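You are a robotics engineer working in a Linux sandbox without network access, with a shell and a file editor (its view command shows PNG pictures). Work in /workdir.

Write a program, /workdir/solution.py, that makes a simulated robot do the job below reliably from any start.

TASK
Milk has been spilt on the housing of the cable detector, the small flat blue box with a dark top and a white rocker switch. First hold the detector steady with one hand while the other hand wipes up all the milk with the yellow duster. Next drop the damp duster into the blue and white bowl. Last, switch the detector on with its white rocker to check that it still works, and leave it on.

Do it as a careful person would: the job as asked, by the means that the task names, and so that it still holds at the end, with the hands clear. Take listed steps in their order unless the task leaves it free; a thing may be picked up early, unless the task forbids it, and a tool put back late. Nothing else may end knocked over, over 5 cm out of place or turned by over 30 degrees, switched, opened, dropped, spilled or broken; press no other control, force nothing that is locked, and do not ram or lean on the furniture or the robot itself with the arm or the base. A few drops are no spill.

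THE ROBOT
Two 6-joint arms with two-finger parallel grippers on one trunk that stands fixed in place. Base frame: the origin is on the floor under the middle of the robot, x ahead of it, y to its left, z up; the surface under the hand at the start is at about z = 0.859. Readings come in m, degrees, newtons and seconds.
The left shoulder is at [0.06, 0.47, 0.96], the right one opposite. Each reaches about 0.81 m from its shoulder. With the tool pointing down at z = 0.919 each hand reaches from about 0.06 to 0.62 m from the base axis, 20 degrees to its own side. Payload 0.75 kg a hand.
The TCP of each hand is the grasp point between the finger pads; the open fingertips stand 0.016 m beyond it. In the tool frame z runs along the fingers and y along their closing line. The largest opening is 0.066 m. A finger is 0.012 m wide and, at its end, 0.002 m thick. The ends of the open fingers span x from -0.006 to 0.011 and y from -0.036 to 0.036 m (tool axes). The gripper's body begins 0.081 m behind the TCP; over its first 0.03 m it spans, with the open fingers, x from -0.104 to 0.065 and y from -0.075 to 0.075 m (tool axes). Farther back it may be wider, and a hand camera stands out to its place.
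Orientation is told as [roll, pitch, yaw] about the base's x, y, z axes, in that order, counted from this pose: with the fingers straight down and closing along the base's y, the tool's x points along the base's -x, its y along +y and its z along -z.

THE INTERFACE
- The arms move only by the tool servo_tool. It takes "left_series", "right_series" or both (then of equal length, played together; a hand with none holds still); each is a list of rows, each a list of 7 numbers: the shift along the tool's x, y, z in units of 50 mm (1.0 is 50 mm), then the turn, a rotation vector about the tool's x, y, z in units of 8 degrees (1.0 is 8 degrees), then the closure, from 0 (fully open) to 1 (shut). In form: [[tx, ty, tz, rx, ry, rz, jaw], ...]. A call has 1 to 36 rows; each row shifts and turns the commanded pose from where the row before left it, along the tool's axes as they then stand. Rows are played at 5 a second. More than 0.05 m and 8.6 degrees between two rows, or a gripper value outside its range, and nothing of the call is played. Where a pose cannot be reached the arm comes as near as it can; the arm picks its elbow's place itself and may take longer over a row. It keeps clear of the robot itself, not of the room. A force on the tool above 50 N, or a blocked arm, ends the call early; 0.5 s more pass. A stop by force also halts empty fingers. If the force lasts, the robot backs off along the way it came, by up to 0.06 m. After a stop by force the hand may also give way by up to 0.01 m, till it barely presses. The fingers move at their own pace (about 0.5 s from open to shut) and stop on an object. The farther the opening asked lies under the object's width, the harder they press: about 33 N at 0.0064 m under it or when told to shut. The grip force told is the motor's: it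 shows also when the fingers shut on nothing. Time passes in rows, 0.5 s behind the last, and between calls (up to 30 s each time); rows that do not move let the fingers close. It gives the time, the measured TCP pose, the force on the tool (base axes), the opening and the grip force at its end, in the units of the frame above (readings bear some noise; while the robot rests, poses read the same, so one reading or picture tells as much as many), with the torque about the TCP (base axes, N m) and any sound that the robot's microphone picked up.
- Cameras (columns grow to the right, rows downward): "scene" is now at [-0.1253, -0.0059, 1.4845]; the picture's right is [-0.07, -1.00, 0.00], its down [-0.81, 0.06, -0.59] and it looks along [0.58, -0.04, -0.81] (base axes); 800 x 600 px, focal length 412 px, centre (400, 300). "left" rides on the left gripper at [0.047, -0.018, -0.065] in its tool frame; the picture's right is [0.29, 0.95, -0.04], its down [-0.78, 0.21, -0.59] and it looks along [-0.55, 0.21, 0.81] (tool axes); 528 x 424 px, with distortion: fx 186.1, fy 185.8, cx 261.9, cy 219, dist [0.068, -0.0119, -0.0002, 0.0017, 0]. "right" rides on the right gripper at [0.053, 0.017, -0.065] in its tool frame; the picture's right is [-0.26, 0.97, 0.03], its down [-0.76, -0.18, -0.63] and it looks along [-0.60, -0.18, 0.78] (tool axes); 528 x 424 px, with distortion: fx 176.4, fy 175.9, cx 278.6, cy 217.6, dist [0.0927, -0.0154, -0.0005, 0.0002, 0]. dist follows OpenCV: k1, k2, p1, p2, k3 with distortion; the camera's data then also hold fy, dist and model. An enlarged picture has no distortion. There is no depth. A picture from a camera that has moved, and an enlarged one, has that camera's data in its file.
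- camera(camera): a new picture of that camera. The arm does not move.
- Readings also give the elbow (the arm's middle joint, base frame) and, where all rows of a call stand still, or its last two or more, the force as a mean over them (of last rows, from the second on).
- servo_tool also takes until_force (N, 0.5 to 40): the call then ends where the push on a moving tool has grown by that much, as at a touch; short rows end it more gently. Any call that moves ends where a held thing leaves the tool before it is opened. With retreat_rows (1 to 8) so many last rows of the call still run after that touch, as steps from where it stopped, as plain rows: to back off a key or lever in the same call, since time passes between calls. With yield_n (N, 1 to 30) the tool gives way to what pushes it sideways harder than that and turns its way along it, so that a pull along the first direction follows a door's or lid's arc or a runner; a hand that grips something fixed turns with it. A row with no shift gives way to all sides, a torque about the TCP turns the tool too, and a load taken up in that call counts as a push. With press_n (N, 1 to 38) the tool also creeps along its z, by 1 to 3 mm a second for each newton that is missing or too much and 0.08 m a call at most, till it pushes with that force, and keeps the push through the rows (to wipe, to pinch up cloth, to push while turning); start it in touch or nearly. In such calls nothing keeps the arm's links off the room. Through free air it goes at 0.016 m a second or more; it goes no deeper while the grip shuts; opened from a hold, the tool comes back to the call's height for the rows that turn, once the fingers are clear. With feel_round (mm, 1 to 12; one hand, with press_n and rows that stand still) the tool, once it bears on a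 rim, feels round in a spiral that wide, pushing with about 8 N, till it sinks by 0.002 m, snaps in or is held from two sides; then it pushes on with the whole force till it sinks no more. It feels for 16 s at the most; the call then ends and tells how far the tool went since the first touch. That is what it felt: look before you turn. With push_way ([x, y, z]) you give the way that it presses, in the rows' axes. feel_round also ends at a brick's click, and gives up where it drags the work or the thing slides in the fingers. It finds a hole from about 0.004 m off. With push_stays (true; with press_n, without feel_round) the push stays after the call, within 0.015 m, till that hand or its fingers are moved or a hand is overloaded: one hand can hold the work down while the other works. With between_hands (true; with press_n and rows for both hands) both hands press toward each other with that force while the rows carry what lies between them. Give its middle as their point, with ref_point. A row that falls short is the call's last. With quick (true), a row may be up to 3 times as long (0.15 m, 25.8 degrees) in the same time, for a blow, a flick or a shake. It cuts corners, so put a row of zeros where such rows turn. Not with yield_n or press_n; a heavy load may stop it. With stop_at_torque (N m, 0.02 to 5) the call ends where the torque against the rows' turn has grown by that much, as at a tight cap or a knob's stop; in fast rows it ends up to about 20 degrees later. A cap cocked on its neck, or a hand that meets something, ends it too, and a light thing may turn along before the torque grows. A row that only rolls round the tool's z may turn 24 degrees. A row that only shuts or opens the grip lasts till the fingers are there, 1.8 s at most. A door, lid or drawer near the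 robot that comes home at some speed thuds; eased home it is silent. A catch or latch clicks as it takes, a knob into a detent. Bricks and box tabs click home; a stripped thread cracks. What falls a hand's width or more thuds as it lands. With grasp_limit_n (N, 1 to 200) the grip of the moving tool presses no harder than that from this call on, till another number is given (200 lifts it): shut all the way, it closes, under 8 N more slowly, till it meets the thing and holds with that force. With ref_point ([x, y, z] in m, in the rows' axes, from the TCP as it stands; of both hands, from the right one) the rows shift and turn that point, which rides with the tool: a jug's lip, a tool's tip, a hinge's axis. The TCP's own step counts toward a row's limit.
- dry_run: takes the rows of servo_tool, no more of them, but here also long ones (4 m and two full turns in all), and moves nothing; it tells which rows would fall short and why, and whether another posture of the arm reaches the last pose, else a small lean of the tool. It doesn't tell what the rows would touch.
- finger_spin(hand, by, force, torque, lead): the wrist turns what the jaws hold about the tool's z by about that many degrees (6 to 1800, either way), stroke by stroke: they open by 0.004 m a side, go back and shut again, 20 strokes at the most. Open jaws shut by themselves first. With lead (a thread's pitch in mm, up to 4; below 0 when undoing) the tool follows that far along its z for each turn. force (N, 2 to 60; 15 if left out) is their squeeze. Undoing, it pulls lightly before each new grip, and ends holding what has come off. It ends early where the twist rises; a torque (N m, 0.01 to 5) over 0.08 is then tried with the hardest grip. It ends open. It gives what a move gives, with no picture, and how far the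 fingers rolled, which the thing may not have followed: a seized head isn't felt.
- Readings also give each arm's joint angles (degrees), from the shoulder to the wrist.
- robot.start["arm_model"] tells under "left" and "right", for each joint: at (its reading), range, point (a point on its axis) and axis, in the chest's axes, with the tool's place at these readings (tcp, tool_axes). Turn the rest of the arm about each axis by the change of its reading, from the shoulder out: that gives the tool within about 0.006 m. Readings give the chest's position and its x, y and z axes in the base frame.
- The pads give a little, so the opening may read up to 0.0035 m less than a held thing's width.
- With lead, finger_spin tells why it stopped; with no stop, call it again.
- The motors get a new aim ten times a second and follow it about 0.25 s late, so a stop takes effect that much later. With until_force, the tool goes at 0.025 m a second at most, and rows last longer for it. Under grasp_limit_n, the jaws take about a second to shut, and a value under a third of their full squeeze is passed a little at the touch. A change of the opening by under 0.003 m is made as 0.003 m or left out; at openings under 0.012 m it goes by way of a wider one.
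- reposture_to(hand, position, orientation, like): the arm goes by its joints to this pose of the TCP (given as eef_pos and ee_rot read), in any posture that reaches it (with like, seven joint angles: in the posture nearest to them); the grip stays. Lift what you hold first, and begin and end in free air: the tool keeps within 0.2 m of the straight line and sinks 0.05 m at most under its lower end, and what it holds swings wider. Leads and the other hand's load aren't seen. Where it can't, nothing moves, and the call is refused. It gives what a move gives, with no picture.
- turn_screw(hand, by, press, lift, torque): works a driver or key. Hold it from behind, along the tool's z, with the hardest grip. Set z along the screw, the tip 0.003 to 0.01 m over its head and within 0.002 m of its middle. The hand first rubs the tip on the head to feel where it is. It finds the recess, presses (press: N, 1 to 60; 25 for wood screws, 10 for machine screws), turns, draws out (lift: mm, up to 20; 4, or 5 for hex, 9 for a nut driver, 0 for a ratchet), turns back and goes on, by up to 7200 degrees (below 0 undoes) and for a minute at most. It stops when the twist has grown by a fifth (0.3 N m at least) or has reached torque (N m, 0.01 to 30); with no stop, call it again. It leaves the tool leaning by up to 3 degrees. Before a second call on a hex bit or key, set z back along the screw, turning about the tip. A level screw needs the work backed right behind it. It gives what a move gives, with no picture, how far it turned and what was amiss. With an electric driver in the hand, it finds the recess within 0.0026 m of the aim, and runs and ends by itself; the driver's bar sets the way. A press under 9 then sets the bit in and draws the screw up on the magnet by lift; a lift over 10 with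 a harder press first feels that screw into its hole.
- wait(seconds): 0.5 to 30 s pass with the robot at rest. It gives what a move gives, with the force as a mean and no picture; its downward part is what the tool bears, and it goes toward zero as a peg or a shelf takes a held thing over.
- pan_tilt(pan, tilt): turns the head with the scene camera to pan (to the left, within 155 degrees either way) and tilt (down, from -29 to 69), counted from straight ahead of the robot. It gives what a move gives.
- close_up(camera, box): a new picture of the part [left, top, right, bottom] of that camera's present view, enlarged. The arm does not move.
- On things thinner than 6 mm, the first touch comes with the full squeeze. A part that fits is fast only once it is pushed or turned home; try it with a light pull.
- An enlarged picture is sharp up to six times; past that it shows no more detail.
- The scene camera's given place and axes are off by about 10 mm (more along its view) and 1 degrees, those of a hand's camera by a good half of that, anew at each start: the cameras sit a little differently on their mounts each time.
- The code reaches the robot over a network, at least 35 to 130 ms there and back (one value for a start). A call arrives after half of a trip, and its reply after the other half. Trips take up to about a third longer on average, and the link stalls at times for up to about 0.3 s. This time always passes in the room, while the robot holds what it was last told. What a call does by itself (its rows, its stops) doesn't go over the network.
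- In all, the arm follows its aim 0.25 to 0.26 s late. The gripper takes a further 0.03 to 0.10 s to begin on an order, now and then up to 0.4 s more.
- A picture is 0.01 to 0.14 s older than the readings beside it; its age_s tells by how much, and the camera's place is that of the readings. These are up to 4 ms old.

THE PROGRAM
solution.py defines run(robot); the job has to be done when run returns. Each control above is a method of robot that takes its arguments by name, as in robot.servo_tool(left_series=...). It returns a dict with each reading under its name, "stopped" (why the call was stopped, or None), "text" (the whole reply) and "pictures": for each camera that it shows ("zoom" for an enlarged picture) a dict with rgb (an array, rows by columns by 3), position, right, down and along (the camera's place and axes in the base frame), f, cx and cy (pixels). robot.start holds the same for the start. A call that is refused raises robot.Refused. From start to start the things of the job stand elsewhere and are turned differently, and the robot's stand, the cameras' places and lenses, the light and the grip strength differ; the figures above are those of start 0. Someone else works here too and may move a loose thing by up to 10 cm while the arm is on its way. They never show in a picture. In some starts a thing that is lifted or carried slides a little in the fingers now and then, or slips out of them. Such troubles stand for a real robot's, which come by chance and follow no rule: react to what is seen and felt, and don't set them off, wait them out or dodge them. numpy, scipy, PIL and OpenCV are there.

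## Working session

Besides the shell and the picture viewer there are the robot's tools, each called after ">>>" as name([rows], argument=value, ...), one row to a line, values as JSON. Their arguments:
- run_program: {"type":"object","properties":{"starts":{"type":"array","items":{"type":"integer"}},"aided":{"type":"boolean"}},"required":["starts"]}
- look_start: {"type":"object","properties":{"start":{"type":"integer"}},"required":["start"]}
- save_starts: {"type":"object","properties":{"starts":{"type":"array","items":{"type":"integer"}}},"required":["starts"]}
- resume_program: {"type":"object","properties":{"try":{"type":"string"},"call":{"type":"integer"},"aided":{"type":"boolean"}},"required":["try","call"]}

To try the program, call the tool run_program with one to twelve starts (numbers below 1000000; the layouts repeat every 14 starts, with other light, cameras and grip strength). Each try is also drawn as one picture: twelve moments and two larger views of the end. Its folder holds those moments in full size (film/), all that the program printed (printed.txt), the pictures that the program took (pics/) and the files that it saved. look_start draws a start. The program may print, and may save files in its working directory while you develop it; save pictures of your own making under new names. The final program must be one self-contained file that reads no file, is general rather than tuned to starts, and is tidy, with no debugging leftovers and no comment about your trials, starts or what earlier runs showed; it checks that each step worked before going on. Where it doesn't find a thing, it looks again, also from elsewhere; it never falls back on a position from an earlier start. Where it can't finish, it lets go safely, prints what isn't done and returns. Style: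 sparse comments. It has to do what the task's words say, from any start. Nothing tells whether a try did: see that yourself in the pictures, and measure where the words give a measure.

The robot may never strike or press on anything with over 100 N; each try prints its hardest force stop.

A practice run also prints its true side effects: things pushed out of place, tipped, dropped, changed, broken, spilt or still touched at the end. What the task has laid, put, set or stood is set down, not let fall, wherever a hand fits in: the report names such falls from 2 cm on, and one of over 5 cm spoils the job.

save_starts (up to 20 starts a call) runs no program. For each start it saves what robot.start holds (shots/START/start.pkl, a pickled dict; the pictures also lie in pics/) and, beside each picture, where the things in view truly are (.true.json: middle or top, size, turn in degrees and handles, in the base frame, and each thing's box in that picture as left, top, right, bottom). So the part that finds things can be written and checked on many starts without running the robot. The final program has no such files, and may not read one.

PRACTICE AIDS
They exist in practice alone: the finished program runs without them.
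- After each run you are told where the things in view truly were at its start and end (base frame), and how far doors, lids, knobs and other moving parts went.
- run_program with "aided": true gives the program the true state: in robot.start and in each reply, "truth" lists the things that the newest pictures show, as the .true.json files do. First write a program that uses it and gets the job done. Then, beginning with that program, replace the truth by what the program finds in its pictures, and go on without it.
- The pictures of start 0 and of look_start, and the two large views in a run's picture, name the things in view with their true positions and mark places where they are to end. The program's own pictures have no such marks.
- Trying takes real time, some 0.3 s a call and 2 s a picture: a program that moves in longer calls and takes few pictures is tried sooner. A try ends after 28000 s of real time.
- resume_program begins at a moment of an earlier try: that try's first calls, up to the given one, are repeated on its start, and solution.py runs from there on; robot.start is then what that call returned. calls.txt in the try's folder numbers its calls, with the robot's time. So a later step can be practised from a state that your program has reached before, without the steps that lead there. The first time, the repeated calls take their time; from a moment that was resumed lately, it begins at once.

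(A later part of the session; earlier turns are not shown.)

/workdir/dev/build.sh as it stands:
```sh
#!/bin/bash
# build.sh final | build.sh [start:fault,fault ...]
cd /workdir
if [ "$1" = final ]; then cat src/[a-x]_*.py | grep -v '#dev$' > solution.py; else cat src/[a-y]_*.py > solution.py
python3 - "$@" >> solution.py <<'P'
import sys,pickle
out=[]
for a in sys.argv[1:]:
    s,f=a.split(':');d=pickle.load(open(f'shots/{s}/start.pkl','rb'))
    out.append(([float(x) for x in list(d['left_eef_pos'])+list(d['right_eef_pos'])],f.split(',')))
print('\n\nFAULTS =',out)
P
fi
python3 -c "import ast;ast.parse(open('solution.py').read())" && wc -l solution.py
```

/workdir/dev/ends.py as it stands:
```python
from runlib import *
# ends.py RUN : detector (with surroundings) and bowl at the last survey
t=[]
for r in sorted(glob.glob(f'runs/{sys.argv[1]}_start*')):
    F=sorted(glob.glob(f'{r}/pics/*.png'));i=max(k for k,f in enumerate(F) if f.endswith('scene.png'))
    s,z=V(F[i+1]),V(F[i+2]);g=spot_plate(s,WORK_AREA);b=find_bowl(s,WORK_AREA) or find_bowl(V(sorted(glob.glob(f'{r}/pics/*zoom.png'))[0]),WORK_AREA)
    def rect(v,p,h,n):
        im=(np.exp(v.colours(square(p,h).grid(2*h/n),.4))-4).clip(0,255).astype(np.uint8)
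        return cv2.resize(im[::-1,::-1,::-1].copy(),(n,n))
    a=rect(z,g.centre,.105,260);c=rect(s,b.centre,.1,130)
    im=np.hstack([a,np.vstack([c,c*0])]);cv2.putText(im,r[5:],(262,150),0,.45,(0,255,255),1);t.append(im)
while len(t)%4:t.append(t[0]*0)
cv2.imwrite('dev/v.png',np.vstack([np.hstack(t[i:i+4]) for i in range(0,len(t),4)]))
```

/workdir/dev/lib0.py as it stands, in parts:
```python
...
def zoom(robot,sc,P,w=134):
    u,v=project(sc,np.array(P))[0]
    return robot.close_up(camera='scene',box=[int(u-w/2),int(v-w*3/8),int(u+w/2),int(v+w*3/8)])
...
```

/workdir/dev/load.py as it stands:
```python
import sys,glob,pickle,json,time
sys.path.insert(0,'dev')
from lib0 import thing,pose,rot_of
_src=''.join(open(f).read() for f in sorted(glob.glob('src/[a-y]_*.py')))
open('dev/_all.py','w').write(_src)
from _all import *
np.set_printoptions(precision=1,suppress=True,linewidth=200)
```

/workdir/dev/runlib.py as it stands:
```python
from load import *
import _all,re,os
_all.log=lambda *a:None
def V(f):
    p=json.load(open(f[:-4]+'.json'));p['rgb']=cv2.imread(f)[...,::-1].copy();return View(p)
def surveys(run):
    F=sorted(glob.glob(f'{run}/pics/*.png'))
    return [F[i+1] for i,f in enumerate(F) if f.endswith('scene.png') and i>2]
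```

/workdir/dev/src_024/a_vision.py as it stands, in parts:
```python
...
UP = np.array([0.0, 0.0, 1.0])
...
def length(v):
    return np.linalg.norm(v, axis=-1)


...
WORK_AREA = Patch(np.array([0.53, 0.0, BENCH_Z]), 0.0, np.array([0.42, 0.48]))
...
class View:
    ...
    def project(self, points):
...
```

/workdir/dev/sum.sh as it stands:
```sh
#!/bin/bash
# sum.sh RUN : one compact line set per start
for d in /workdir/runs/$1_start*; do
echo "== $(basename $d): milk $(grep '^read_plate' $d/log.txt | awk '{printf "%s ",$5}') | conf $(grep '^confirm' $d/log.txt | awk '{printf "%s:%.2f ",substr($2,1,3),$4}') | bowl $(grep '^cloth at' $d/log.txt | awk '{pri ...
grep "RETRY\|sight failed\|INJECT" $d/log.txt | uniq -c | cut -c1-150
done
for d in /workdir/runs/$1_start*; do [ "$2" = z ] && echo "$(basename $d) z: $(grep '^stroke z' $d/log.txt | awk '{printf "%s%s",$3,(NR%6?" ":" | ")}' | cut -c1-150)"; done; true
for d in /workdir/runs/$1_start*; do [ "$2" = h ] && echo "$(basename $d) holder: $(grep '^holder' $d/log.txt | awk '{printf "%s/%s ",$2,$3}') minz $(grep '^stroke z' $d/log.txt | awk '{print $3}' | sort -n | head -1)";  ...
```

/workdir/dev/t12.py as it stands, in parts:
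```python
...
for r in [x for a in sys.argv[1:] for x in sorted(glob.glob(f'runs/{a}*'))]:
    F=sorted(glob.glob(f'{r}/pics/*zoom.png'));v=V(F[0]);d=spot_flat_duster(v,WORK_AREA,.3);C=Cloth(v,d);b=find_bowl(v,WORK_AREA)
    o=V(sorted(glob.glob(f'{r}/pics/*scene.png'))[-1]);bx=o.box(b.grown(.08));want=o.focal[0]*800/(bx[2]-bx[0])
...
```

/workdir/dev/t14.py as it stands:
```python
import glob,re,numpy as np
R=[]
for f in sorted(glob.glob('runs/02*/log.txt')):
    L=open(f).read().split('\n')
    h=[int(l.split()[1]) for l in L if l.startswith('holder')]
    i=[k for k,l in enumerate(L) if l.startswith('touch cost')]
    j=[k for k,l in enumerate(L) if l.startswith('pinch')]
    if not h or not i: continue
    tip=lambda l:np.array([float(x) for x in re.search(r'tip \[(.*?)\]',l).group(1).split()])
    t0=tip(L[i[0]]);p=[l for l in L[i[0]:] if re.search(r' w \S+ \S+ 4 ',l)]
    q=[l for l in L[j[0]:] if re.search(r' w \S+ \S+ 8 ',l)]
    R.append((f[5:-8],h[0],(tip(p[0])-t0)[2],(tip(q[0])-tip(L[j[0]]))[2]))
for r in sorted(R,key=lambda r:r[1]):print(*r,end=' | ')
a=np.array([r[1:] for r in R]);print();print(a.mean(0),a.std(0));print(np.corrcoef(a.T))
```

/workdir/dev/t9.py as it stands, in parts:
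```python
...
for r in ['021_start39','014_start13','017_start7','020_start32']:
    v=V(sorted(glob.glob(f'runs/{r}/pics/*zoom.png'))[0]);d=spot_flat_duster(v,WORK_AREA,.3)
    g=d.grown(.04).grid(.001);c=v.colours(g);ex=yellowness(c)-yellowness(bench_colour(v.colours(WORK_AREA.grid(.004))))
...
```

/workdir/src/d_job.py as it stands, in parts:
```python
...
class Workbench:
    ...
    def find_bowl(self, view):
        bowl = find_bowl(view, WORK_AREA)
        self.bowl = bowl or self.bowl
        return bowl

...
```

>>> run_program(starts=[31,43,56,57,58,60,63,65,66,67])

```text
start 31: the program ran to its end; ended at 198 s after 129 calls; force stops 0; side effects: none; picture: runs/025_start31/film.png
truly, at the start (base frame, m): yellow duster middle [0.371, -0.173, 0.869], its own corners [[0.347, -0.305, 0.868], [0.347, -0.304, 0.87], [0.33, -0.05, 0.87], [0.328, -0.047, 0.869]], 53% lying open; cable detector middle [0.374, 0.045, 0.882], turned -38.0 degrees; cereal bowl middle [0.68, 0.182, 0.904], turned 80.0 degrees; cable detector switch middle [0.338, 0.073, 0.901], turned to -12.0 degrees (shut -12.0, open 12.0); moisture meter middle [0.315, 0.456, 0.88], turned -92.0 degrees; moisture meter switch middle [0.317, 0.502, 0.897], turned to -12.0 degrees (shut -12.0, open 12.0); vice jaw middle [0.594, -0.301, 0.967], slid to 0.0 (shut 0.0, open 0.064)
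truly, at the end (base frame, m): yellow duster middle [0.684, 0.188, 0.897], its own corners [[0.712, 0.197, 0.88], [0.714, 0.217, 0.891], [0.684, 0.146, 0.881], [0.684, 0.146, 0.877]], 16% lying open; cable detector middle [0.373, 0.043, 0.882], turned -38.0 degrees; cereal bowl middle [0.68, 0.182, 0.904], turned 80.0 degrees; cable detector switch middle [0.339, 0.071, 0.901], turned to 12.0 degrees (shut -12.0, open 12.0); moisture meter middle [0.315, 0.456, 0.88], turned -92.0 degrees; moisture meter switch middle [0.317, 0.502, 0.897], turned to -12.0 degrees (shut -12.0, open 12.0); pipe press trigger middle [0.321, 0.673, 1.022], slid to -0.0 (shut 0.0, open 0.008); pipe press middle [0.345, 0.68, 1.025], turned -171.0 degrees; pipe press battery middle [0.353, 0.678, 0.893], turned -171.0 degrees; vice jaw middle [0.594, -0.301, 0.967], slid to 0.0 (shut 0.0, open 0.064); painted skirting length middle [0.585, 0.508, 0.878], turned -87.0 degrees; vice handle middle [0.629, -0.379, 0.911], turned to 0.0 degrees (shut 0.0, open 2880.0)
truly, parts that move: cable detector switch turns from -12 (shut) to 12 (open) degrees: -12 at the start, -12 to 12 on the way, 12 at the end; moisture meter switch turns from -12 (shut) to 12 (open) degrees: -12 at the start, -12 to -12 on the way, -12 at the end; vice jaw slides from 0 (shut) to 64 (open) mm: 0 at the start, 0 to 0 on the way, 0 at the end; vice handle turns from 0 (shut) to 2880 (open) degrees: 0 at the start, 0 to 0 on the way, 0 at the end; pipe press trigger slides from 0 (shut) to 8 (open) mm: -0 at the start, -0 to -0 on the way, -0 at the end; digital level switch turns from -12 (shut) to 12 (open) degrees: -12 at the start, -12 to -12 on the way, -12 at the end
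Done: the milk is wiped up, the duster is in the bowl and the detector is on.

start 43: the program ran to its end; ended at 189 s after 128 calls; force stops 0; side effects: none; picture: runs/025_start43/film.png
truly, at the start (base frame, m): yellow duster middle [0.349, -0.091, 0.865], its own corners [[0.32, -0.222, 0.864], [0.32, -0.221, 0.866], [0.311, 0.034, 0.866], [0.31, 0.036, 0.865]], 53% lying open; cable detector middle [0.343, 0.124, 0.879], turned 121.0 degrees; cereal bowl middle [0.546, 0.168, 0.899], turned 57.0 degrees; cable detector switch middle [0.366, 0.085, 0.898], turned to -12.0 degrees (shut -12.0, open 12.0); vice jaw middle [0.567, -0.226, 0.964], slid to 0.0 (shut 0.0, open 0.064); moisture meter middle [0.306, 0.528, 0.877], turned -113.0 degrees; moisture meter switch middle [0.323, 0.571, 0.894], turned to -12.0 degrees (shut -12.0, open 12.0)
truly, at the end (base frame, m): yellow duster middle [0.552, 0.177, 0.909], its own corners [[0.525, 0.19, 0.876], [0.558, 0.222, 0.897], [0.528, 0.187, 0.874], [0.524, 0.188, 0.873]], 22% lying open; cable detector middle [0.344, 0.123, 0.879], turned 121.0 degrees; cereal bowl middle [0.546, 0.168, 0.899], turned 57.0 degrees; cable detector switch middle [0.367, 0.084, 0.898], turned to 12.0 degrees (shut -12.0, open 12.0); moisture meter middle [0.306, 0.528, 0.877], turned -113.0 degrees; moisture meter switch middle [0.323, 0.571, 0.894], turned to -12.0 degrees (shut -12.0, open 12.0); vice jaw middle [0.567, -0.226, 0.964], slid to 0.0 (shut 0.0, open 0.064); pipe press trigger middle [0.327, 0.757, 1.018], slid to -0.0 (shut 0.0, open 0.008); pipe press middle [0.352, 0.762, 1.021], turned -173.0 degrees; vice handle middle [0.599, -0.305, 0.908], turned to 0.0 degrees (shut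 0.0, open 2880.0); painted skirting length middle [0.563, 0.548, 0.875], turned -92.0 degrees; pipe press battery middle [0.359, 0.761, 0.89], turned -173.0 degrees
truly, parts that move: cable detector switch turns from -12 (shut) to 12 (open) degrees: -12 at the start, -12 to 12 on the way, 12 at the end; vice jaw slides from 0 (shut) to 64 (open) mm: 0 at the start, 0 to 0 on the way, 0 at the end; moisture meter switch turns from -12 (shut) to 12 (open) degrees: -12 at the start, -12 to -12 on the way, -12 at the end; pipe press trigger slides from 0 (shut) to 8 (open) mm: -0 at the start, -0 to -0 on the way, -0 at the end; vice handle turns from 0 (shut) to 2880 (open) degrees: 0 at the start, 0 to 0 on the way, 0 at the end
Done: the milk is wiped up, the duster is in the bowl and the detector is on.

start 56: the program ran to its end; ended at 189 s after 129 calls; force stops 0; side effects: none; picture: runs/025_start56/film.png
truly, at the start (base frame, m): yellow duster middle [0.359, -0.152, 0.86], its own corners [[0.333, -0.283, 0.86], [0.333, -0.283, 0.862], [0.318, -0.028, 0.862], [0.316, -0.026, 0.86]], 53% lying open; cable detector middle [0.364, 0.093, 0.874], turned 135.0 degrees; cereal bowl middle [0.566, 0.157, 0.891], turned 162.0 degrees; cable detector switch middle [0.396, 0.061, 0.893], turned to -12.0 degrees (shut -12.0, open 12.0); moisture meter middle [0.304, 0.455, 0.872], turned -98.0 degrees; vice jaw middle [0.58, -0.282, 0.959], slid to 0.0 (shut 0.0, open 0.064); moisture meter switch middle [0.31, 0.501, 0.889], turned to -12.0 degrees (shut -12.0, open 12.0)
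truly, at the end (base frame, m): yellow duster middle [0.559, 0.159, 0.882], its own corners [[0.557, 0.145, 0.869], [0.557, 0.148, 0.867], [0.557, 0.143, 0.87], [0.551, 0.149, 0.87]], 20% lying open; cable detector middle [0.367, 0.091, 0.874], turned 134.0 degrees; cereal bowl middle [0.566, 0.157, 0.891], turned 162.0 degrees; cable detector switch middle [0.398, 0.059, 0.893], turned to 12.0 degrees (shut -12.0, open 12.0); moisture meter middle [0.304, 0.455, 0.872], turned -98.0 degrees; moisture meter switch middle [0.31, 0.501, 0.889], turned to -12.0 degrees (shut -12.0, open 12.0); pipe press trigger middle [0.318, 0.695, 1.013], slid to -0.0 (shut 0.0, open 0.008); pipe press middle [0.342, 0.701, 1.016], turned -172.0 degrees; vice jaw middle [0.58, -0.282, 0.959], slid to 0.0 (shut 0.0, open 0.064); painted skirting length middle [0.554, 0.49, 0.87], turned -90.0 degrees; pipe press battery middle [0.35, 0.7, 0.885], turned -172.0 degrees; vice handle middle [0.614, -0.361, 0.903], turned to 0.0 degrees (shut 0.0, open 2880.0)
truly, parts that move: cable detector switch turns from -12 (shut) to 12 (open) degrees: -12 at the start, -12 to 12 on the way, 12 at the end; vice jaw slides from 0 (shut) to 64 (open) mm: 0 at the start, 0 to 0 on the way, 0 at the end; moisture meter switch turns from -12 (shut) to 12 (open) degrees: -12 at the start, -12 to -12 on the way, -12 at the end; vice handle turns from 0 (shut) to 2880 (open) degrees: 0 at the start, 0 to 0 on the way, 0 at the end; pipe press trigger slides from 0 (shut) to 8 (open) mm: -0 at the start, -0 to -0 on the way, -0 at the end
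Done: the milk is wiped up, the duster is in the bowl and the detector is on.

start 57: the program ran to its end; ended at 183 s after 128 calls; force stops 0; side effects: none; picture: runs/025_start57/film.png
truly, at the start (base frame, m): yellow duster middle [0.349, -0.091, 0.865], its own corners [[0.32, -0.222, 0.864], [0.32, -0.221, 0.866], [0.311, 0.034, 0.866], [0.31, 0.036, 0.865]], 53% lying open; cable detector middle [0.343, 0.124, 0.879], turned 121.0 degrees; cereal bowl middle [0.546, 0.168, 0.899], turned 57.0 degrees; cable detector switch middle [0.366, 0.085, 0.898], turned to -12.0 degrees (shut -12.0, open 12.0); moisture meter middle [0.306, 0.528, 0.877], turned -113.0 degrees; moisture meter switch middle [0.323, 0.571, 0.894], turned to -12.0 degrees (shut -12.0, open 12.0); vice jaw middle [0.567, -0.226, 0.964], slid to 0.0 (shut 0.0, open 0.064); vice handle middle [0.599, -0.305, 0.908], turned to 0.0 degrees (shut 0.0, open 2880.0); painted skirting length middle [0.563, 0.548, 0.875], turned -92.0 degrees
truly, at the end (base frame, m): yellow duster middle [0.546, 0.162, 0.89], its own corners [[0.563, 0.187, 0.873], [0.569, 0.183, 0.873], [0.559, 0.156, 0.873], [0.559, 0.165, 0.873]], 16% lying open; cable detector middle [0.343, 0.123, 0.879], turned 121.0 degrees; cereal bowl middle [0.546, 0.168, 0.899], turned 57.0 degrees; cable detector switch middle [0.366, 0.085, 0.898], turned to 12.0 degrees (shut -12.0, open 12.0); moisture meter middle [0.306, 0.528, 0.877], turned -113.0 degrees; moisture meter switch middle [0.323, 0.571, 0.894], turned to -12.0 degrees (shut -12.0, open 12.0); vice jaw middle [0.567, -0.226, 0.964], slid to 0.0 (shut 0.0, open 0.064); vice handle middle [0.599, -0.305, 0.908], turned to 0.0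 degrees (shut 0.0, open 2880.0); pipe press middle [0.352, 0.762, 1.021], turned -173.0 degrees; painted skirting length middle [0.563, 0.548, 0.875], turned -92.0 degrees
truly, parts that move: cable detector switch turns from -12 (shut) to 12 (open) degrees: -12 at the start, -12 to 12 on the way, 12 at the end; moisture meter switch turns from -12 (shut) to 12 (open) degrees: -12 at the start, -12 to -12 on the way, -12 at the end; vice jaw slides from 0 (shut) to 64 (open) mm: 0 at the start, 0 to 0 on the way, 0 at the end; vice handle turns from 0 (shut) to 2880 (open) degrees: 0 at the start, 0 to 0 on the way, 0 at the end; digital level switch turns from -12 (shut) to 12 (open) degrees: -12 at the start, -12 to -12 on the way, -12 at the end
Done: the milk is wiped up, the duster is in the bowl and the detector is on.

start 58: the program ran to its end; ended at 175 s after 120 calls; force stops 0; side effects: none; picture: runs/025_start58/film.png
truly, at the start (base frame, m): yellow duster middle [0.306, -0.14, 0.87], its own corners [[0.273, -0.27, 0.87], [0.273, -0.269, 0.871], [0.273, -0.014, 0.871], [0.271, -0.012, 0.87]], 53% lying open; cable detector middle [0.304, 0.102, 0.884], turned 66.0 degrees; cereal bowl middle [0.461, 0.121, 0.9], turned 99.0 degrees; cable detector switch middle [0.285, 0.061, 0.903], turned to -12.0 degrees (shut -12.0, open 12.0); vice jaw middle [0.519, -0.283, 0.969], slid to 0.0 (shut 0.0, open 0.064); moisture meter middle [0.276, 0.48, 0.882], turned -89.0 degrees; vice handle middle [0.549, -0.363, 0.913], turned to 0.0 degrees (shut 0.0, open 2880.0)
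truly, at the end (base frame, m): yellow duster middle [0.46, 0.136, 0.889], its own corners [[0.471, 0.123, 0.877], [0.481, 0.122, 0.878], [0.468, 0.11, 0.877], [0.459, 0.126, 0.878]], 18% lying open; cable detector middle [0.305, 0.097, 0.884], turned 65.0 degrees; cereal bowl middle [0.461, 0.121, 0.9], turned 99.0 degrees; cable detector switch middle [0.286, 0.057, 0.903], turned to 12.0 degrees (shut -12.0, open 12.0); moisture meter middle [0.276, 0.48, 0.882], turned -89.0 degrees; moisture meter switch middle [0.275, 0.527, 0.899], turned to -12.0 degrees (shut -12.0, open 12.0); vice jaw middle [0.519, -0.283, 0.969], slid to 0.0 (shut 0.0, open 0.064); vice handle middle [0.549, -0.363, 0.913], turned to 0.0 degrees (shut 0.0, open 2880.0); pipe press middle [0.339, 0.713, 1.026], turned -175.0 degrees; painted skirting length middle [0.556, 0.501, 0.88], turned -92.0 degrees; pipe press battery middle [0.346, 0.711, 0.895], turned -175.0 degrees
truly, parts that move: cable detector switch turns from -12 (shut) to 12 (open) degrees: -12 at the start, -12 to 12 on the way, 12 at the end; vice jaw slides from 0 (shut) to 64 (open) mm: 0 at the start, 0 to 0 on the way, 0 at the end; vice handle turns from 0 (shut) to 2880 (open) degrees: 0 at the start, 0 to 0 on the way, 0 at the end; moisture meter switch turns from -12 (shut) to 12 (open) degrees: -12 at the start, -12 to -12 on the way, -12 at the end
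Done: the milk is wiped up, the duster is in the bowl and the detector is on.

start 60: the program ran to its end; ended at 181 s after 125 calls; force stops 0; side effects: none; picture: runs/025_start60/film.png
truly, at the start (base frame, m): yellow duster middle [0.337, -0.132, 0.855], its own corners [[0.294, -0.259, 0.854], [0.295, -0.258, 0.856], [0.313, -0.004, 0.856], [0.312, -0.001, 0.854]], 53% lying open; cable detector middle [0.348, 0.088, 0.868], turned 69.0 degrees; cereal bowl middle [0.532, 0.147, 0.887], turned 117.0 degrees; cable detector switch middle [0.332, 0.046, 0.887], turned to -12.0 degrees (shut -12.0, open 12.0); vice jaw middle [0.539, -0.29, 0.953], slid to 0.0 (shut 0.0, open 0.064); moisture meter middle [0.354, 0.5, 0.866], turned -97.0 degrees; moisture meter switch middle [0.36, 0.546, 0.883], turned to -12.0 degrees (shut -12.0, open 12.0)
truly, at the end (base frame, m): yellow duster middle [0.527, 0.135, 0.894], its own corners [[0.562, 0.16, 0.864], [0.557, 0.159, 0.862], [0.557, 0.172, 0.862], [0.557, 0.17, 0.862]], 15% lying open; cable detector middle [0.348, 0.084, 0.868], turned 69.0 degrees; cereal bowl middle [0.532, 0.147, 0.887], turned 117.0 degrees; cable detector switch middle [0.332, 0.042, 0.887], turned to 12.0 degrees (shut -12.0, open 12.0); moisture meter middle [0.354, 0.5, 0.866], turned -97.0 degrees; moisture meter switch middle [0.36, 0.546, 0.883], turned to -12.0 degrees (shut -12.0, open 12.0); vice jaw middle [0.539, -0.29, 0.953], slid to 0.0 (shut 0.0, open 0.064); vice handle middle [0.563, -0.372, 0.897], turned to 0.0 degrees (shut 0.0, open 2880.0); pipe press trigger middle [0.407, 0.713, 1.008], slid to -0.0 (shut 0.0, open 0.008); pipe press middle [0.432, 0.716, 1.01], turned -179.0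 degrees; pipe press battery middle [0.439, 0.714, 0.879], turned -179.0 degrees
truly, parts that move: cable detector switch turns from -12 (shut) to 12 (open) degrees: -12 at the start, -12 to 12 on the way, 12 at the end; vice jaw slides from 0 (shut) to 64 (open) mm: 0 at the start, 0 to 0 on the way, 0 at the end; moisture meter switch turns from -12 (shut) to 12 (open) degrees: -12 at the start, -12 to -12 on the way, -12 at the end; vice handle turns from 0 (shut) to 2880 (open) degrees: 0 at the start, 0 to 0 on the way, 0 at the end; pipe press trigger slides from 0 (shut) to 8 (open) mm: -0 at the start, -0 to -0 on the way, -0 at the end
Done: the milk is wiped up, the duster is in the bowl and the detector is on.

start 63: the program ran to its end; ended at 181 s after 119 calls; force stops 0; side effects: none; picture: runs/025_start63/film.png
truly, at the start (base frame, m): yellow duster middle [0.297, -0.148, 0.867], its own corners [[0.257, -0.276, 0.867], [0.258, -0.275, 0.869], [0.27, -0.02, 0.869], [0.268, -0.018, 0.867]], 53% lying open; cable detector middle [0.316, 0.082, 0.881], turned -92.0 degrees; cereal bowl middle [0.483, 0.125, 0.9], turned 168.0 degrees; cable detector switch middle [0.317, 0.127, 0.9], turned to -12.0 degrees (shut -12.0, open 12.0); vice jaw middle [0.503, -0.3, 0.966], slid to 0.0 (shut 0.0, open 0.064); moisture meter middle [0.311, 0.461, 0.879], turned -53.0 degrees; moisture meter switch middle [0.283, 0.498, 0.896], turned to -12.0 degrees (shut -12.0, open 12.0); oak block middle [0.653, 0.021, 0.908], turned 42.0 degrees; painted skirting length middle [0.558, 0.456, 0.877], turned -100.0 degrees
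truly, at the end (base frame, m): yellow duster middle [0.498, 0.124, 0.899], its own corners [[0.503, 0.135, 0.875], [0.499, 0.137, 0.877], [0.478, 0.155, 0.883], [0.482, 0.152, 0.881]], 14% lying open; cable detector middle [0.316, 0.082, 0.881], turned -92.0 degrees; cereal bowl middle [0.483, 0.125, 0.9], turned 168.0 degrees; cable detector switch middle [0.317, 0.126, 0.9], turned to 12.0 degrees (shut -12.0, open 12.0); moisture meter switch middle [0.283, 0.498, 0.896], turned to -12.0 degrees (shut -12.0, open 12.0); moisture meter middle [0.311, 0.461, 0.879], turned -53.0 degrees; vice jaw middle [0.503, -0.3, 0.966], slid to 0.0 (shut 0.0, open 0.064); vice handle middle [0.529, -0.382, 0.91], turned to 0.0 degrees (shut 0.0, open 2880.0); pipe press middle [0.369, 0.702, 1.023], turned -178.0 degrees; painted skirting length middle [0.558, 0.456, 0.877], turned -100.0 degrees; pipe press battery middle [0.376, 0.7, 0.892], turned -178.0 degrees
truly, parts that move: cable detector switch turns from -12 (shut) to 12 (open) degrees: -12 at the start, -12 to 12 on the way, 12 at the end; vice jaw slides from 0 (shut) to 64 (open) mm: 0 at the start, 0 to 0 on the way, 0 at the end; moisture meter switch turns from -12 (shut) to 12 (open) degrees: -12 at the start, -12 to -12 on the way, -12 at the end; vice handle turns from 0 (shut) to 2880 (open) degrees: 0 at the start, 0 to 0 on the way, 0 at the end
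Done: the milk is wiped up, the duster is in the bowl and the detector is on.

start 65: the program ran to its end; ended at 176 s after 121 calls; force stops 0; side effects: none; picture: runs/025_start65/film.png
truly, at the start (base frame, m): yellow duster middle [0.288, -0.124, 0.87], its own corners [[0.247, -0.252, 0.87], [0.248, -0.251, 0.872], [0.262, 0.004, 0.872], [0.26, 0.006, 0.87]], 53% lying open; cable detector middle [0.323, 0.11, 0.884], turned 91.0 degrees; cereal bowl middle [0.499, 0.133, 0.9], turned 65.0 degrees; cable detector switch middle [0.324, 0.064, 0.903], turned to -12.0 degrees (shut -12.0, open 12.0); vice jaw middle [0.493, -0.278, 0.969], slid to 0.0 (shut 0.0, open 0.064); moisture meter middle [0.318, 0.499, 0.882], turned -81.0 degrees; moisture meter switch middle [0.31, 0.544, 0.899], turned to -12.0 degrees (shut -12.0, open 12.0); vice handle middle [0.518, -0.361, 0.913], turned to 0.0 degrees (shut 0.0, open 2880.0)
truly, at the end (base frame, m): yellow duster middle [0.505, 0.136, 0.905], its own corners [[0.525, 0.124, 0.877], [0.516, 0.129, 0.881], [0.46, 0.146, 0.893], [0.459, 0.149, 0.89]], 18% lying open; cable detector middle [0.323, 0.107, 0.884], turned 91.0 degrees; cereal bowl middle [0.499, 0.133, 0.9], turned 65.0 degrees; cable detector switch middle [0.324, 0.062, 0.903], turned to 12.0 degrees (shut -12.0, open 12.0); moisture meter middle [0.318, 0.499, 0.882], turned -81.0 degrees; moisture meter switch middle [0.31, 0.544, 0.899], turned to -12.0 degrees (shut -12.0, open 12.0); vice jaw middle [0.493, -0.278, 0.969], slid to 0.0 (shut 0.0, open 0.064); vice handle middle [0.518, -0.361, 0.913], turned to 0.0 degrees (shut 0.0, open 2880.0); pipe press trigger middle [0.343, 0.722, 1.023], slid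 to -0.0 (shut 0.0, open 0.008); pipe press middle [0.368, 0.725, 1.026], turned -178.0 degrees; pipe press battery middle [0.375, 0.723, 0.895], turned -178.0 degrees; painted skirting length middle [0.591, 0.514, 0.88], turned -93.0 degrees
truly, parts that move: cable detector switch turns from -12 (shut) to 12 (open) degrees: -12 at the start, -12 to 12 on the way, 12 at the end; vice jaw slides from 0 (shut) to 64 (open) mm: 0 at the start, 0 to 0 on the way, 0 at the end; moisture meter switch turns from -12 (shut) to 12 (open) degrees: -12 at the start, -12 to -12 on the way, -12 at the end; vice handle turns from 0 (shut) to 2880 (open) degrees: 0 at the start, 0 to 0 on the way, 0 at the end; pipe press trigger slides from 0 (shut) to 8 (open) mm: -0 at the start, -0 to -0 on the way, -0 at the end
Done: the milk is wiped up, the duster is in the bowl and the detector is on.

start 66: the program ran to its end; ended at 187 s after 123 calls; force stops 0; side effects: none; picture: runs/025_start66/film.png
truly, at the start (base frame, m): yellow duster middle [0.285, -0.175, 0.855], its own corners [[0.249, -0.304, 0.855], [0.25, -0.304, 0.856], [0.255, -0.048, 0.857], [0.253, -0.046, 0.855]], 53% lying open; cable detector middle [0.304, 0.053, 0.869], turned 123.0 degrees; cereal bowl middle [0.48, 0.135, 0.891], turned -91.0 degrees; cable detector switch middle [0.329, 0.015, 0.888], turned to -12.0 degrees (shut -12.0, open 12.0); vice jaw middle [0.496, -0.322, 0.954], slid to 0.0 (shut 0.0, open 0.064); moisture meter middle [0.292, 0.453, 0.867], turned -63.0 degrees; moisture meter switch middle [0.271, 0.495, 0.884], turned to -12.0 degrees (shut -12.0, open 12.0); oak block middle [0.607, 0.027, 0.896], turned -5.0 degrees; painted skirting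 length middle [0.551, 0.447, 0.865], turned -98.0 degrees; vice handle middle [0.523, -0.403, 0.898], turned to 0.0 degrees (shut 0.0, open 2880.0)
truly, at the end (base frame, m): yellow duster middle [0.495, 0.121, 0.884], its own corners [[0.482, 0.152, 0.863], [0.456, 0.137, 0.863], [0.49, 0.169, 0.864], [0.49, 0.167, 0.863]], 18% lying open; cable detector middle [0.308, 0.047, 0.869], turned 123.0 degrees; cereal bowl middle [0.481, 0.135, 0.891], turned -92.0 degrees; cable detector switch middle [0.332, 0.009, 0.888], turned to 12.0 degrees (shut -12.0, open 12.0); moisture meter switch middle [0.271, 0.495, 0.884], turned to -12.0 degrees (shut -12.0, open 12.0); moisture meter middle [0.292, 0.453, 0.867], turned -63.0 degrees; vice jaw middle [0.496, -0.322, 0.954], slid to 0.0 (shut 0.0, open 0.064); pipe press trigger middle [0.311, 0.672, 1.008], slid to -0.0 (shut 0.0, open 0.008); pipe press middle [0.335, 0.677, 1.011], turned -176.0 degrees; press jaw middle [0.249, 0.695, 1.054], slid to -0.0 (shut 0.0, open 0.018); vice handle middle [0.523, -0.403, 0.898], turned to 0.0 degrees (shut 0.0, open 2880.0); pipe press battery middle [0.343, 0.675, 0.88], turned -176.0 degrees; painted skirting length middle [0.551, 0.447, 0.865], turned -98.0 degrees
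truly, parts that move: cable detector switch turns from -12 (shut) to 12 (open) degrees: -12 at the start, -12 to 12 on the way, 12 at the end; vice jaw slides from 0 (shut) to 64 (open) mm: 0 at the start, 0 to 0 on the way, 0 at the end; moisture meter switch turns from -12 (shut) to 12 (open) degrees: -12 at the start, -12 to -12 on the way, -12 at the end; vice handle turns from 0 (shut) to 2880 (open) degrees: 0 at the start, 0 to 0 on the way, 0 at the end; pipe press trigger slides from 0 (shut) to 8 (open) mm: -0 at the start, -0 to -0 on the way, -0 at the end; press jaw slides from 0 (shut) to 18 (open) mm: -0 at the start, -0 to -0 on the way, -0 at the end; digital level switch turns from -12 (shut) to 12 (open) degrees: -12 at the start, -12 to -12 on the way, -12 at the end
Done: the milk is wiped up, the duster is in the bowl and the detector is on.

start 67: the program ran to its end; ended at 203 s after 130 calls; force stops 0; side effects: none; picture: runs/025_start67/film.png
truly, at the start (base frame, m): yellow duster middle [0.291, -0.14, 0.866], its own corners [[0.248, -0.267, 0.865], [0.249, -0.266, 0.867], [0.268, -0.011, 0.867], [0.266, -0.009, 0.865]], 53% lying open; cable detector middle [0.312, 0.098, 0.879], turned 115.0 degrees; cereal bowl middle [0.51, 0.154, 0.897], turned 48.0 degrees; cable detector switch middle [0.331, 0.057, 0.898], turned to -12.0 degrees (shut -12.0, open 12.0); vice jaw middle [0.493, -0.298, 0.964], slid to 0.0 (shut 0.0, open 0.064); moisture meter middle [0.313, 0.471, 0.877], turned -115.0 degrees; moisture meter switch middle [0.332, 0.513, 0.894], turned to -12.0 degrees (shut -12.0, open 12.0); vice handle middle [0.516, -0.38, 0.908], turned to 0.0 degrees (shut 0.0, open 2880.0); oak block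 middle [0.657, 0.07, 0.907], turned 40.0 degrees
truly, at the end (base frame, m): yellow duster middle [0.517, 0.148, 0.887], its own corners [[0.513, 0.169, 0.873], [0.53, 0.135, 0.873], [0.515, 0.123, 0.875], [0.516, 0.125, 0.873]], 16% lying open; cable detector middle [0.313, 0.097, 0.879], turned 115.0 degrees; cereal bowl middle [0.51, 0.154, 0.897], turned 48.0 degrees; cable detector switch middle [0.332, 0.056, 0.898], turned to 12.0 degrees (shut -12.0, open 12.0); moisture meter middle [0.313, 0.471, 0.877], turned -115.0 degrees; moisture meter switch middle [0.332, 0.513, 0.894], turned to -12.0 degrees (shut -12.0, open 12.0); vice jaw middle [0.493, -0.298, 0.964], slid to 0.0 (shut 0.0, open 0.064); vice handle middle [0.516, -0.38, 0.908], turned to 0.0 degrees (shut 0.0, open 2880.0); press jaw middle [0.303, 0.732, 1.064], slid to -0.0 (shut 0.0, open 0.018); pipe press trigger middle [0.363, 0.705, 1.019], slid to -0.0 (shut 0.0, open 0.008); pipe press middle [0.388, 0.708, 1.021], turned -179.0 degrees; pipe press battery middle [0.395, 0.706, 0.89], turned -179.0 degrees
truly, parts that move: cable detector switch turns from -12 (shut) to 12 (open) degrees: -12 at the start, -12 to 12 on the way, 12 at the end; vice jaw slides from 0 (shut) to 64 (open) mm: 0 at the start, 0 to 0 on the way, 0 at the end; moisture meter switch turns from -12 (shut) to 12 (open) degrees: -12 at the start, -12 to -12 on the way, -12 at the end; vice handle turns from 0 (shut) to 2880 (open) degrees: 0 at the start, 0 to 0 on the way, 0 at the end; pipe press trigger slides from 0 (shut) to 8 (open) mm: -0 at the start, -0 to -0 on the way, -0 at the end; press jaw slides from 0 (shut) to 18 (open) mm: -0 at the start, -0 to -0 on the way, -0 at the end
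Done: the milk is wiped up, the duster is in the bowl and the detector is on.
```

```bash
cd /workdir; dev/sum.sh 025 h | cut -c1-150 && sed -i "s#runs/02\*/#runs/025*/#" dev/t14.py && python3 dev/t14.py | head -2; python3 dev/ends.py 025; dev/build.sh final
```

```text
== 025_start31: milk 1352 0 0 0  | conf det:0.00 dus:0.01 bow:0.02 det:0.03  | bowl 0  | drop <l2.0  | chi 3 1 1 0 1 
== 025_start43: milk 1082 0 0 0  | conf det:0.01 dus:0.01 bow:0.01 det:0.04  | bowl 0  | drop <l0.4  | chi 6 4 1 0 1 
== 025_start56: milk 1304 0 0 0  | conf det:0.01 dus:0.01 bow:0.01 det:0.06  | bowl 0  | drop <l0.7  | chi 1 5 1 2 2 
== 025_start57: milk 1217 0 0 0  | conf det:0.01 dus:0.01 bow:0.00 det:0.03  | bowl 0  | drop <l0.4  | chi 3 2 0 0 0 
== 025_start58: milk 1298 0 0 0  | conf det:0.02 dus:0.01 bow:0.01 det:0.04  | bowl 0  | drop <r1.0  | chi 3 2 2 3 1 
== 025_start60: milk 1325 0 0 0  | conf det:0.03 dus:0.01 bow:0.00 det:0.03  | bowl 0  | drop <r3.8  | chi 3 2 5 3 3 
== 025_start63: milk 1280 0 0 0  | conf det:0.01 dus:0.01 bow:0.00 det:0.02  | bowl 0  | drop <r0.8  | chi 2 8 6 1 1 
== 025_start65: milk 1232 0 0 0  | conf det:0.01 dus:0.01 bow:0.00 det:0.02  | bowl 0  | drop <r1.4  | chi 1 2 4 18 1 
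== 025_start66: milk 1145 0 0 0  | conf det:0.01 dus:0.01 bow:0.00 det:0.15  | bowl 0  | drop <r1.0  | chi 5 1 5 2 1 
== 025_start67: milk 1366 0 0 0  | conf det:0.01 dus:0.01 bow:0.00 det:0.04  | bowl 0  | drop <l0.4  | chi 2 1 1 14 1 
025_start31 holder: 11/pre 2/12 2/11 2/10 2/10 2/11 2/10 2/10  minz -5
025_start43 holder: -8/pre -2/11 -2/10 -2/9 -2/9 -2/10 -2/9 -2/10  minz -2
025_start56 holder: 4/pre 1/9 1/10 1/10 1/10 1/10 1/10 1/10  minz -9
025_start57 holder: 1/pre 0/10 0/10 0/10 0/10 0/10 0/10 0/10  minz -2
025_start58 holder: 7/pre 1/10 1/9 1/10 1/10 1/9 1/9 1/9  minz -4
025_start60 holder: 3/pre 1/10 1/9 1/10 1/11 1/9 1/10 1/9  minz -11
025_start63 holder: 5/pre 1/10 1/9 1/10 1/9 1/10 1/8 1/10  minz -3
025_start65 holder: 7/pre 1/8 1/9 1/11 1/10 1/12 1/8 1/10  minz -8
025_start66 holder: -5/pre -1/11 -1/10 -1/9 -1/10 -1/11 -1/10 -1/10  minz -2
025_start67 holder: 10/pre 2/9 2/8 2/9 2/10 2/10 2/10 2/9  minz -17
025_start43 -8 -4.0 -4.0 | 025_start66 -5 -3.0 -1.0 | 025_start57 1 -2.0 -1.0 | 025_start60 3 1.0 -2.0 | 025_start56 4 0.0 1.0 | 025_start63 5 0.0 4.0 | 025_start58 7 0.0 1.0 | 025_start65 7 0.0 3.0 | 025_start67 10 0.0 0.0 | 025_start31 11 1.0 1.0 | 
[ 3.5 -0.7  0.2] [5.800862   1.61554944 2.22710575]
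1337 solution.py
```

View /workdir/dev/v.png

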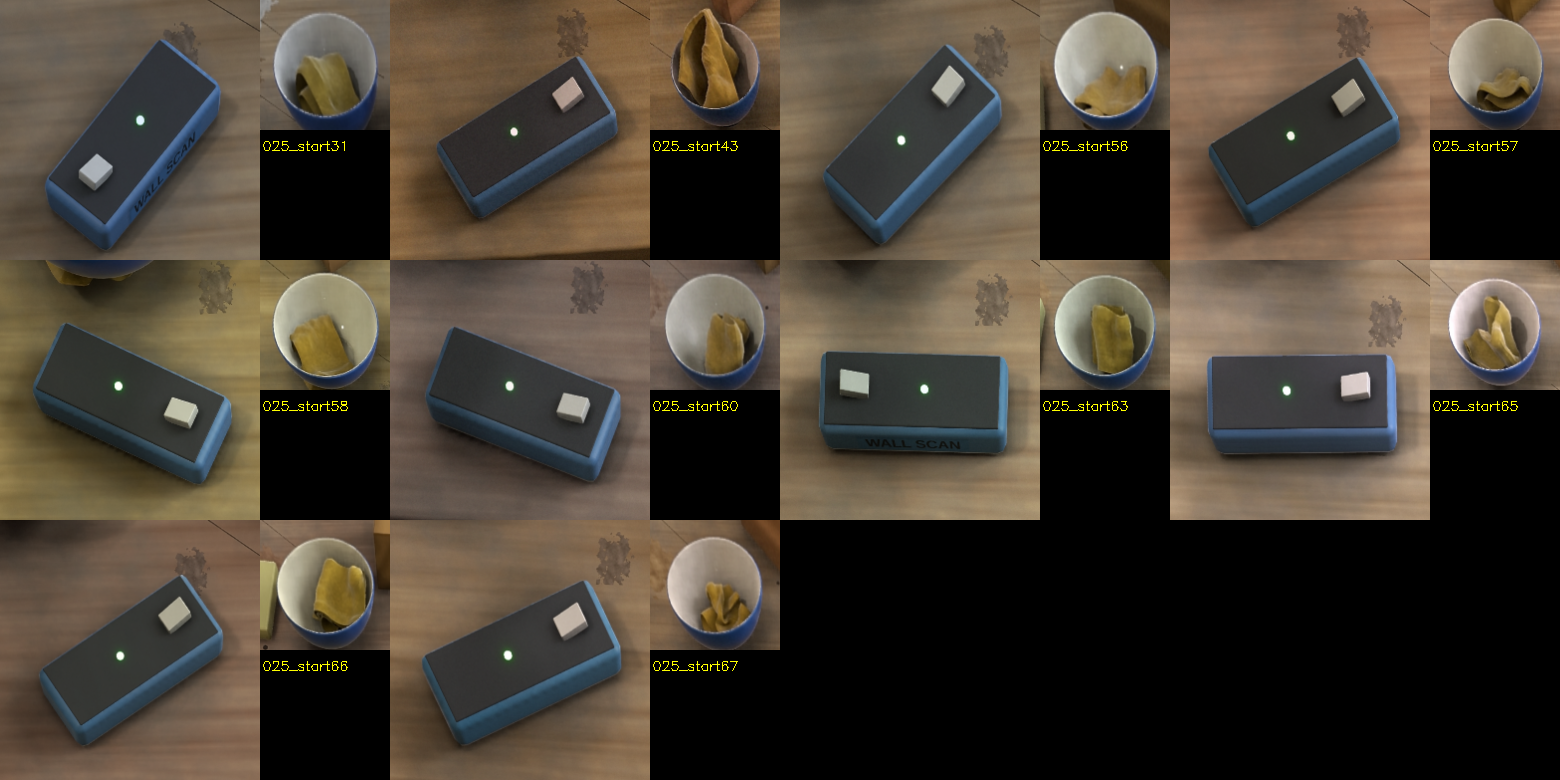

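```bash
cd /workdir && for s in 58 43; do ls runs/025_start$s/pics | grep png | tail -16 | tr '\n' ' '; echo; grep -A12 "^drop cost" runs/025_start$s/log.txt | cut -c1-170; ls runs/025_start$s/film | tr '\n' ' '; done
```

```text
105_scene.png 106_zoom.png 107_zoom.png 110_zoom.png 112_zoom.png 117_zoom.png 119_scene.png 120_zoom.png 121_zoom.png 123_left.png 127_zoom.png 135_zoom.png 136_left.png 141_scene.png 142_zoom.png 143_zoom.png 
drop cost 0.983 <r tip [458. 123. 931.] lean 50 to 56 br 56 | d 0.553 q 2 28 -3> <r tip [ 456.  120. 1076.] lean 65 to 56 br 56 | d 0.550 q 4 23 -4>
  . 133.4 <r tip [ 456.  115. 1093.] lean 66 to 56 br 56 | d 0.551 q 4 24 -4> F [-13.800 -19.100 -5.500] w 0.003 33.9    
confirm bowl 0.651 0.013
  . 137.5 <r tip [461. 127. 934.] lean 51 to 56 br 57 | d 0.555 q 2 28 -3> F [-15.200 -23.200 -2.300] w 0.003 32.6    
cloth at bowl 0
  . 139.6 <r tip [461. 127. 934.] lean 51 to 56 br 57 | d 0.556 q 2 28 -3> F [-3.400 -6.000 -2.200] w 0.0528 0.1    
  . 141.2 <r tip [ 426.   77. 1023.] lean 49 to 56 br 56 | d 0.531 q 1 36 -2> F [14.400 18.900 2.100] w 0.0528 0.1    
  . 145.4 <r tip [ 247. -377. 1083.] lean 2 to 69 br 27 | d 0.402 q 2 99 -6> F [9.800 4.100 7.900] w 0.0659 0.1    
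yellow in bowl 1407
spot_plate 1.118
read_plate green 0.000 milk 0 max 0.201
find_bowl 1.216
spot_duster 0.369
00_0s.png 01_23s.png 02_34s.png 03_58s.png 04_68s.png 05_86s.png 06_97s.png 07_115s.png 08_127s.png 09_147s.png 10_163s.png 11_175s.png 105_zoom.png 106_zoom.png 114_zoom.png 119_zoom.png 121_zoom.png 126_zoom.png 128_scene.png 129_zoom.png 130_zoom.png 132_left.png 135_zoom.png 144_zoom.png 145_left.png 149_scene.png 150_zoom.png 151_zoom.png 
drop cost 0.400 <l tip [512. 153. 931.] lean 30 to -35 br -35 | d 0.491 q -1 43 2> <l tip [ 512.  153. 1076.] lean 30 to -35 br -35 | d 0.556 q -1 70 2>
  . 150.7 <l tip [ 511.  150. 1074.] lean 30 to -37 br -35 | d 0.555 q -2 69 2> F [-17.700 11.500 -11.200] w 0.0041 20.0    
confirm bowl 0.670 0.009
  . 154.3 <l tip [515. 152. 936.] lean 30 to -35 br -35 | d 0.495 q -1 44 2> F [-0.100 -0.100 5.700] w 0.0041 20.5    
cloth at bowl 0
  . 155.8 <l tip [515. 152. 934.] lean 30 to -35 br -35 | d 0.494 q -1 44 2> F [1.400 -1.100 5.900] w 0.0526 0.0    
  . 157.4 <l tip [ 481.  175. 1035.] lean 27 to -35 br -35 | d 0.512 q -1 62 2> F [2.900 -0.100 -7.400] w 0.0526 0.1    
  . 159.9 <l tip [ 249.  374. 1085.] lean 3 to -43 br -26 | d 0.411 q -1 97 3> F [9.300 -4.800 5.800] w 0.0657 0.0    
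yellow in bowl 2090
spot_plate 1.146
read_plate green 0.000 milk 0 max 0.216
find_bowl 0.811
spot_duster 0.453
00_0s.png 01_23s.png 02_34s.png 03_61s.png 04_71s.png 05_89s.png 06_100s.png 07_120s.png 08_130s.png 09_156s.png 10_170s.png 11_189s.png 
```

```bash
cd /workdir && cat > dev/t15.py <<'E'
from runlib import *
# t15.py run n... : crops round the bowl
rows=[]
for a in sys.argv[1:]:
    r,ns=a.split(':');P=f'runs/{r}/pics/';b=find_bowl(V(sorted(glob.glob(P+'*zoom.png'))[0]),WORK_AREA);t=[]
    for n in ns.split(','):
        v=V(P+n+'_zoom.png');c=v.project(b.centre-UP*.02);h=length(v.project(b.centre+[0,.13,-.02])-c)
        M=np.array([[200/h,0,200-c[0]*200/h],[0,200/h,200-c[1]*200/h]]);im=cv2.warpAffine(v.rgb[...,::-1],M,(400,400),flags=cv2.INTER_CUBIC)
        cv2.putText(im,r+' '+n,(2,12),0,.45,(0,0,255),1);t.append(im)
    rows.append(np.hstack(t))
cv2.imwrite('dev/v.png',np.vstack(rows))
E
python3 dev/t15.py 025_start58:110,112,117,142 025_start43:119,121,126,150
```

```text
(no output)
```

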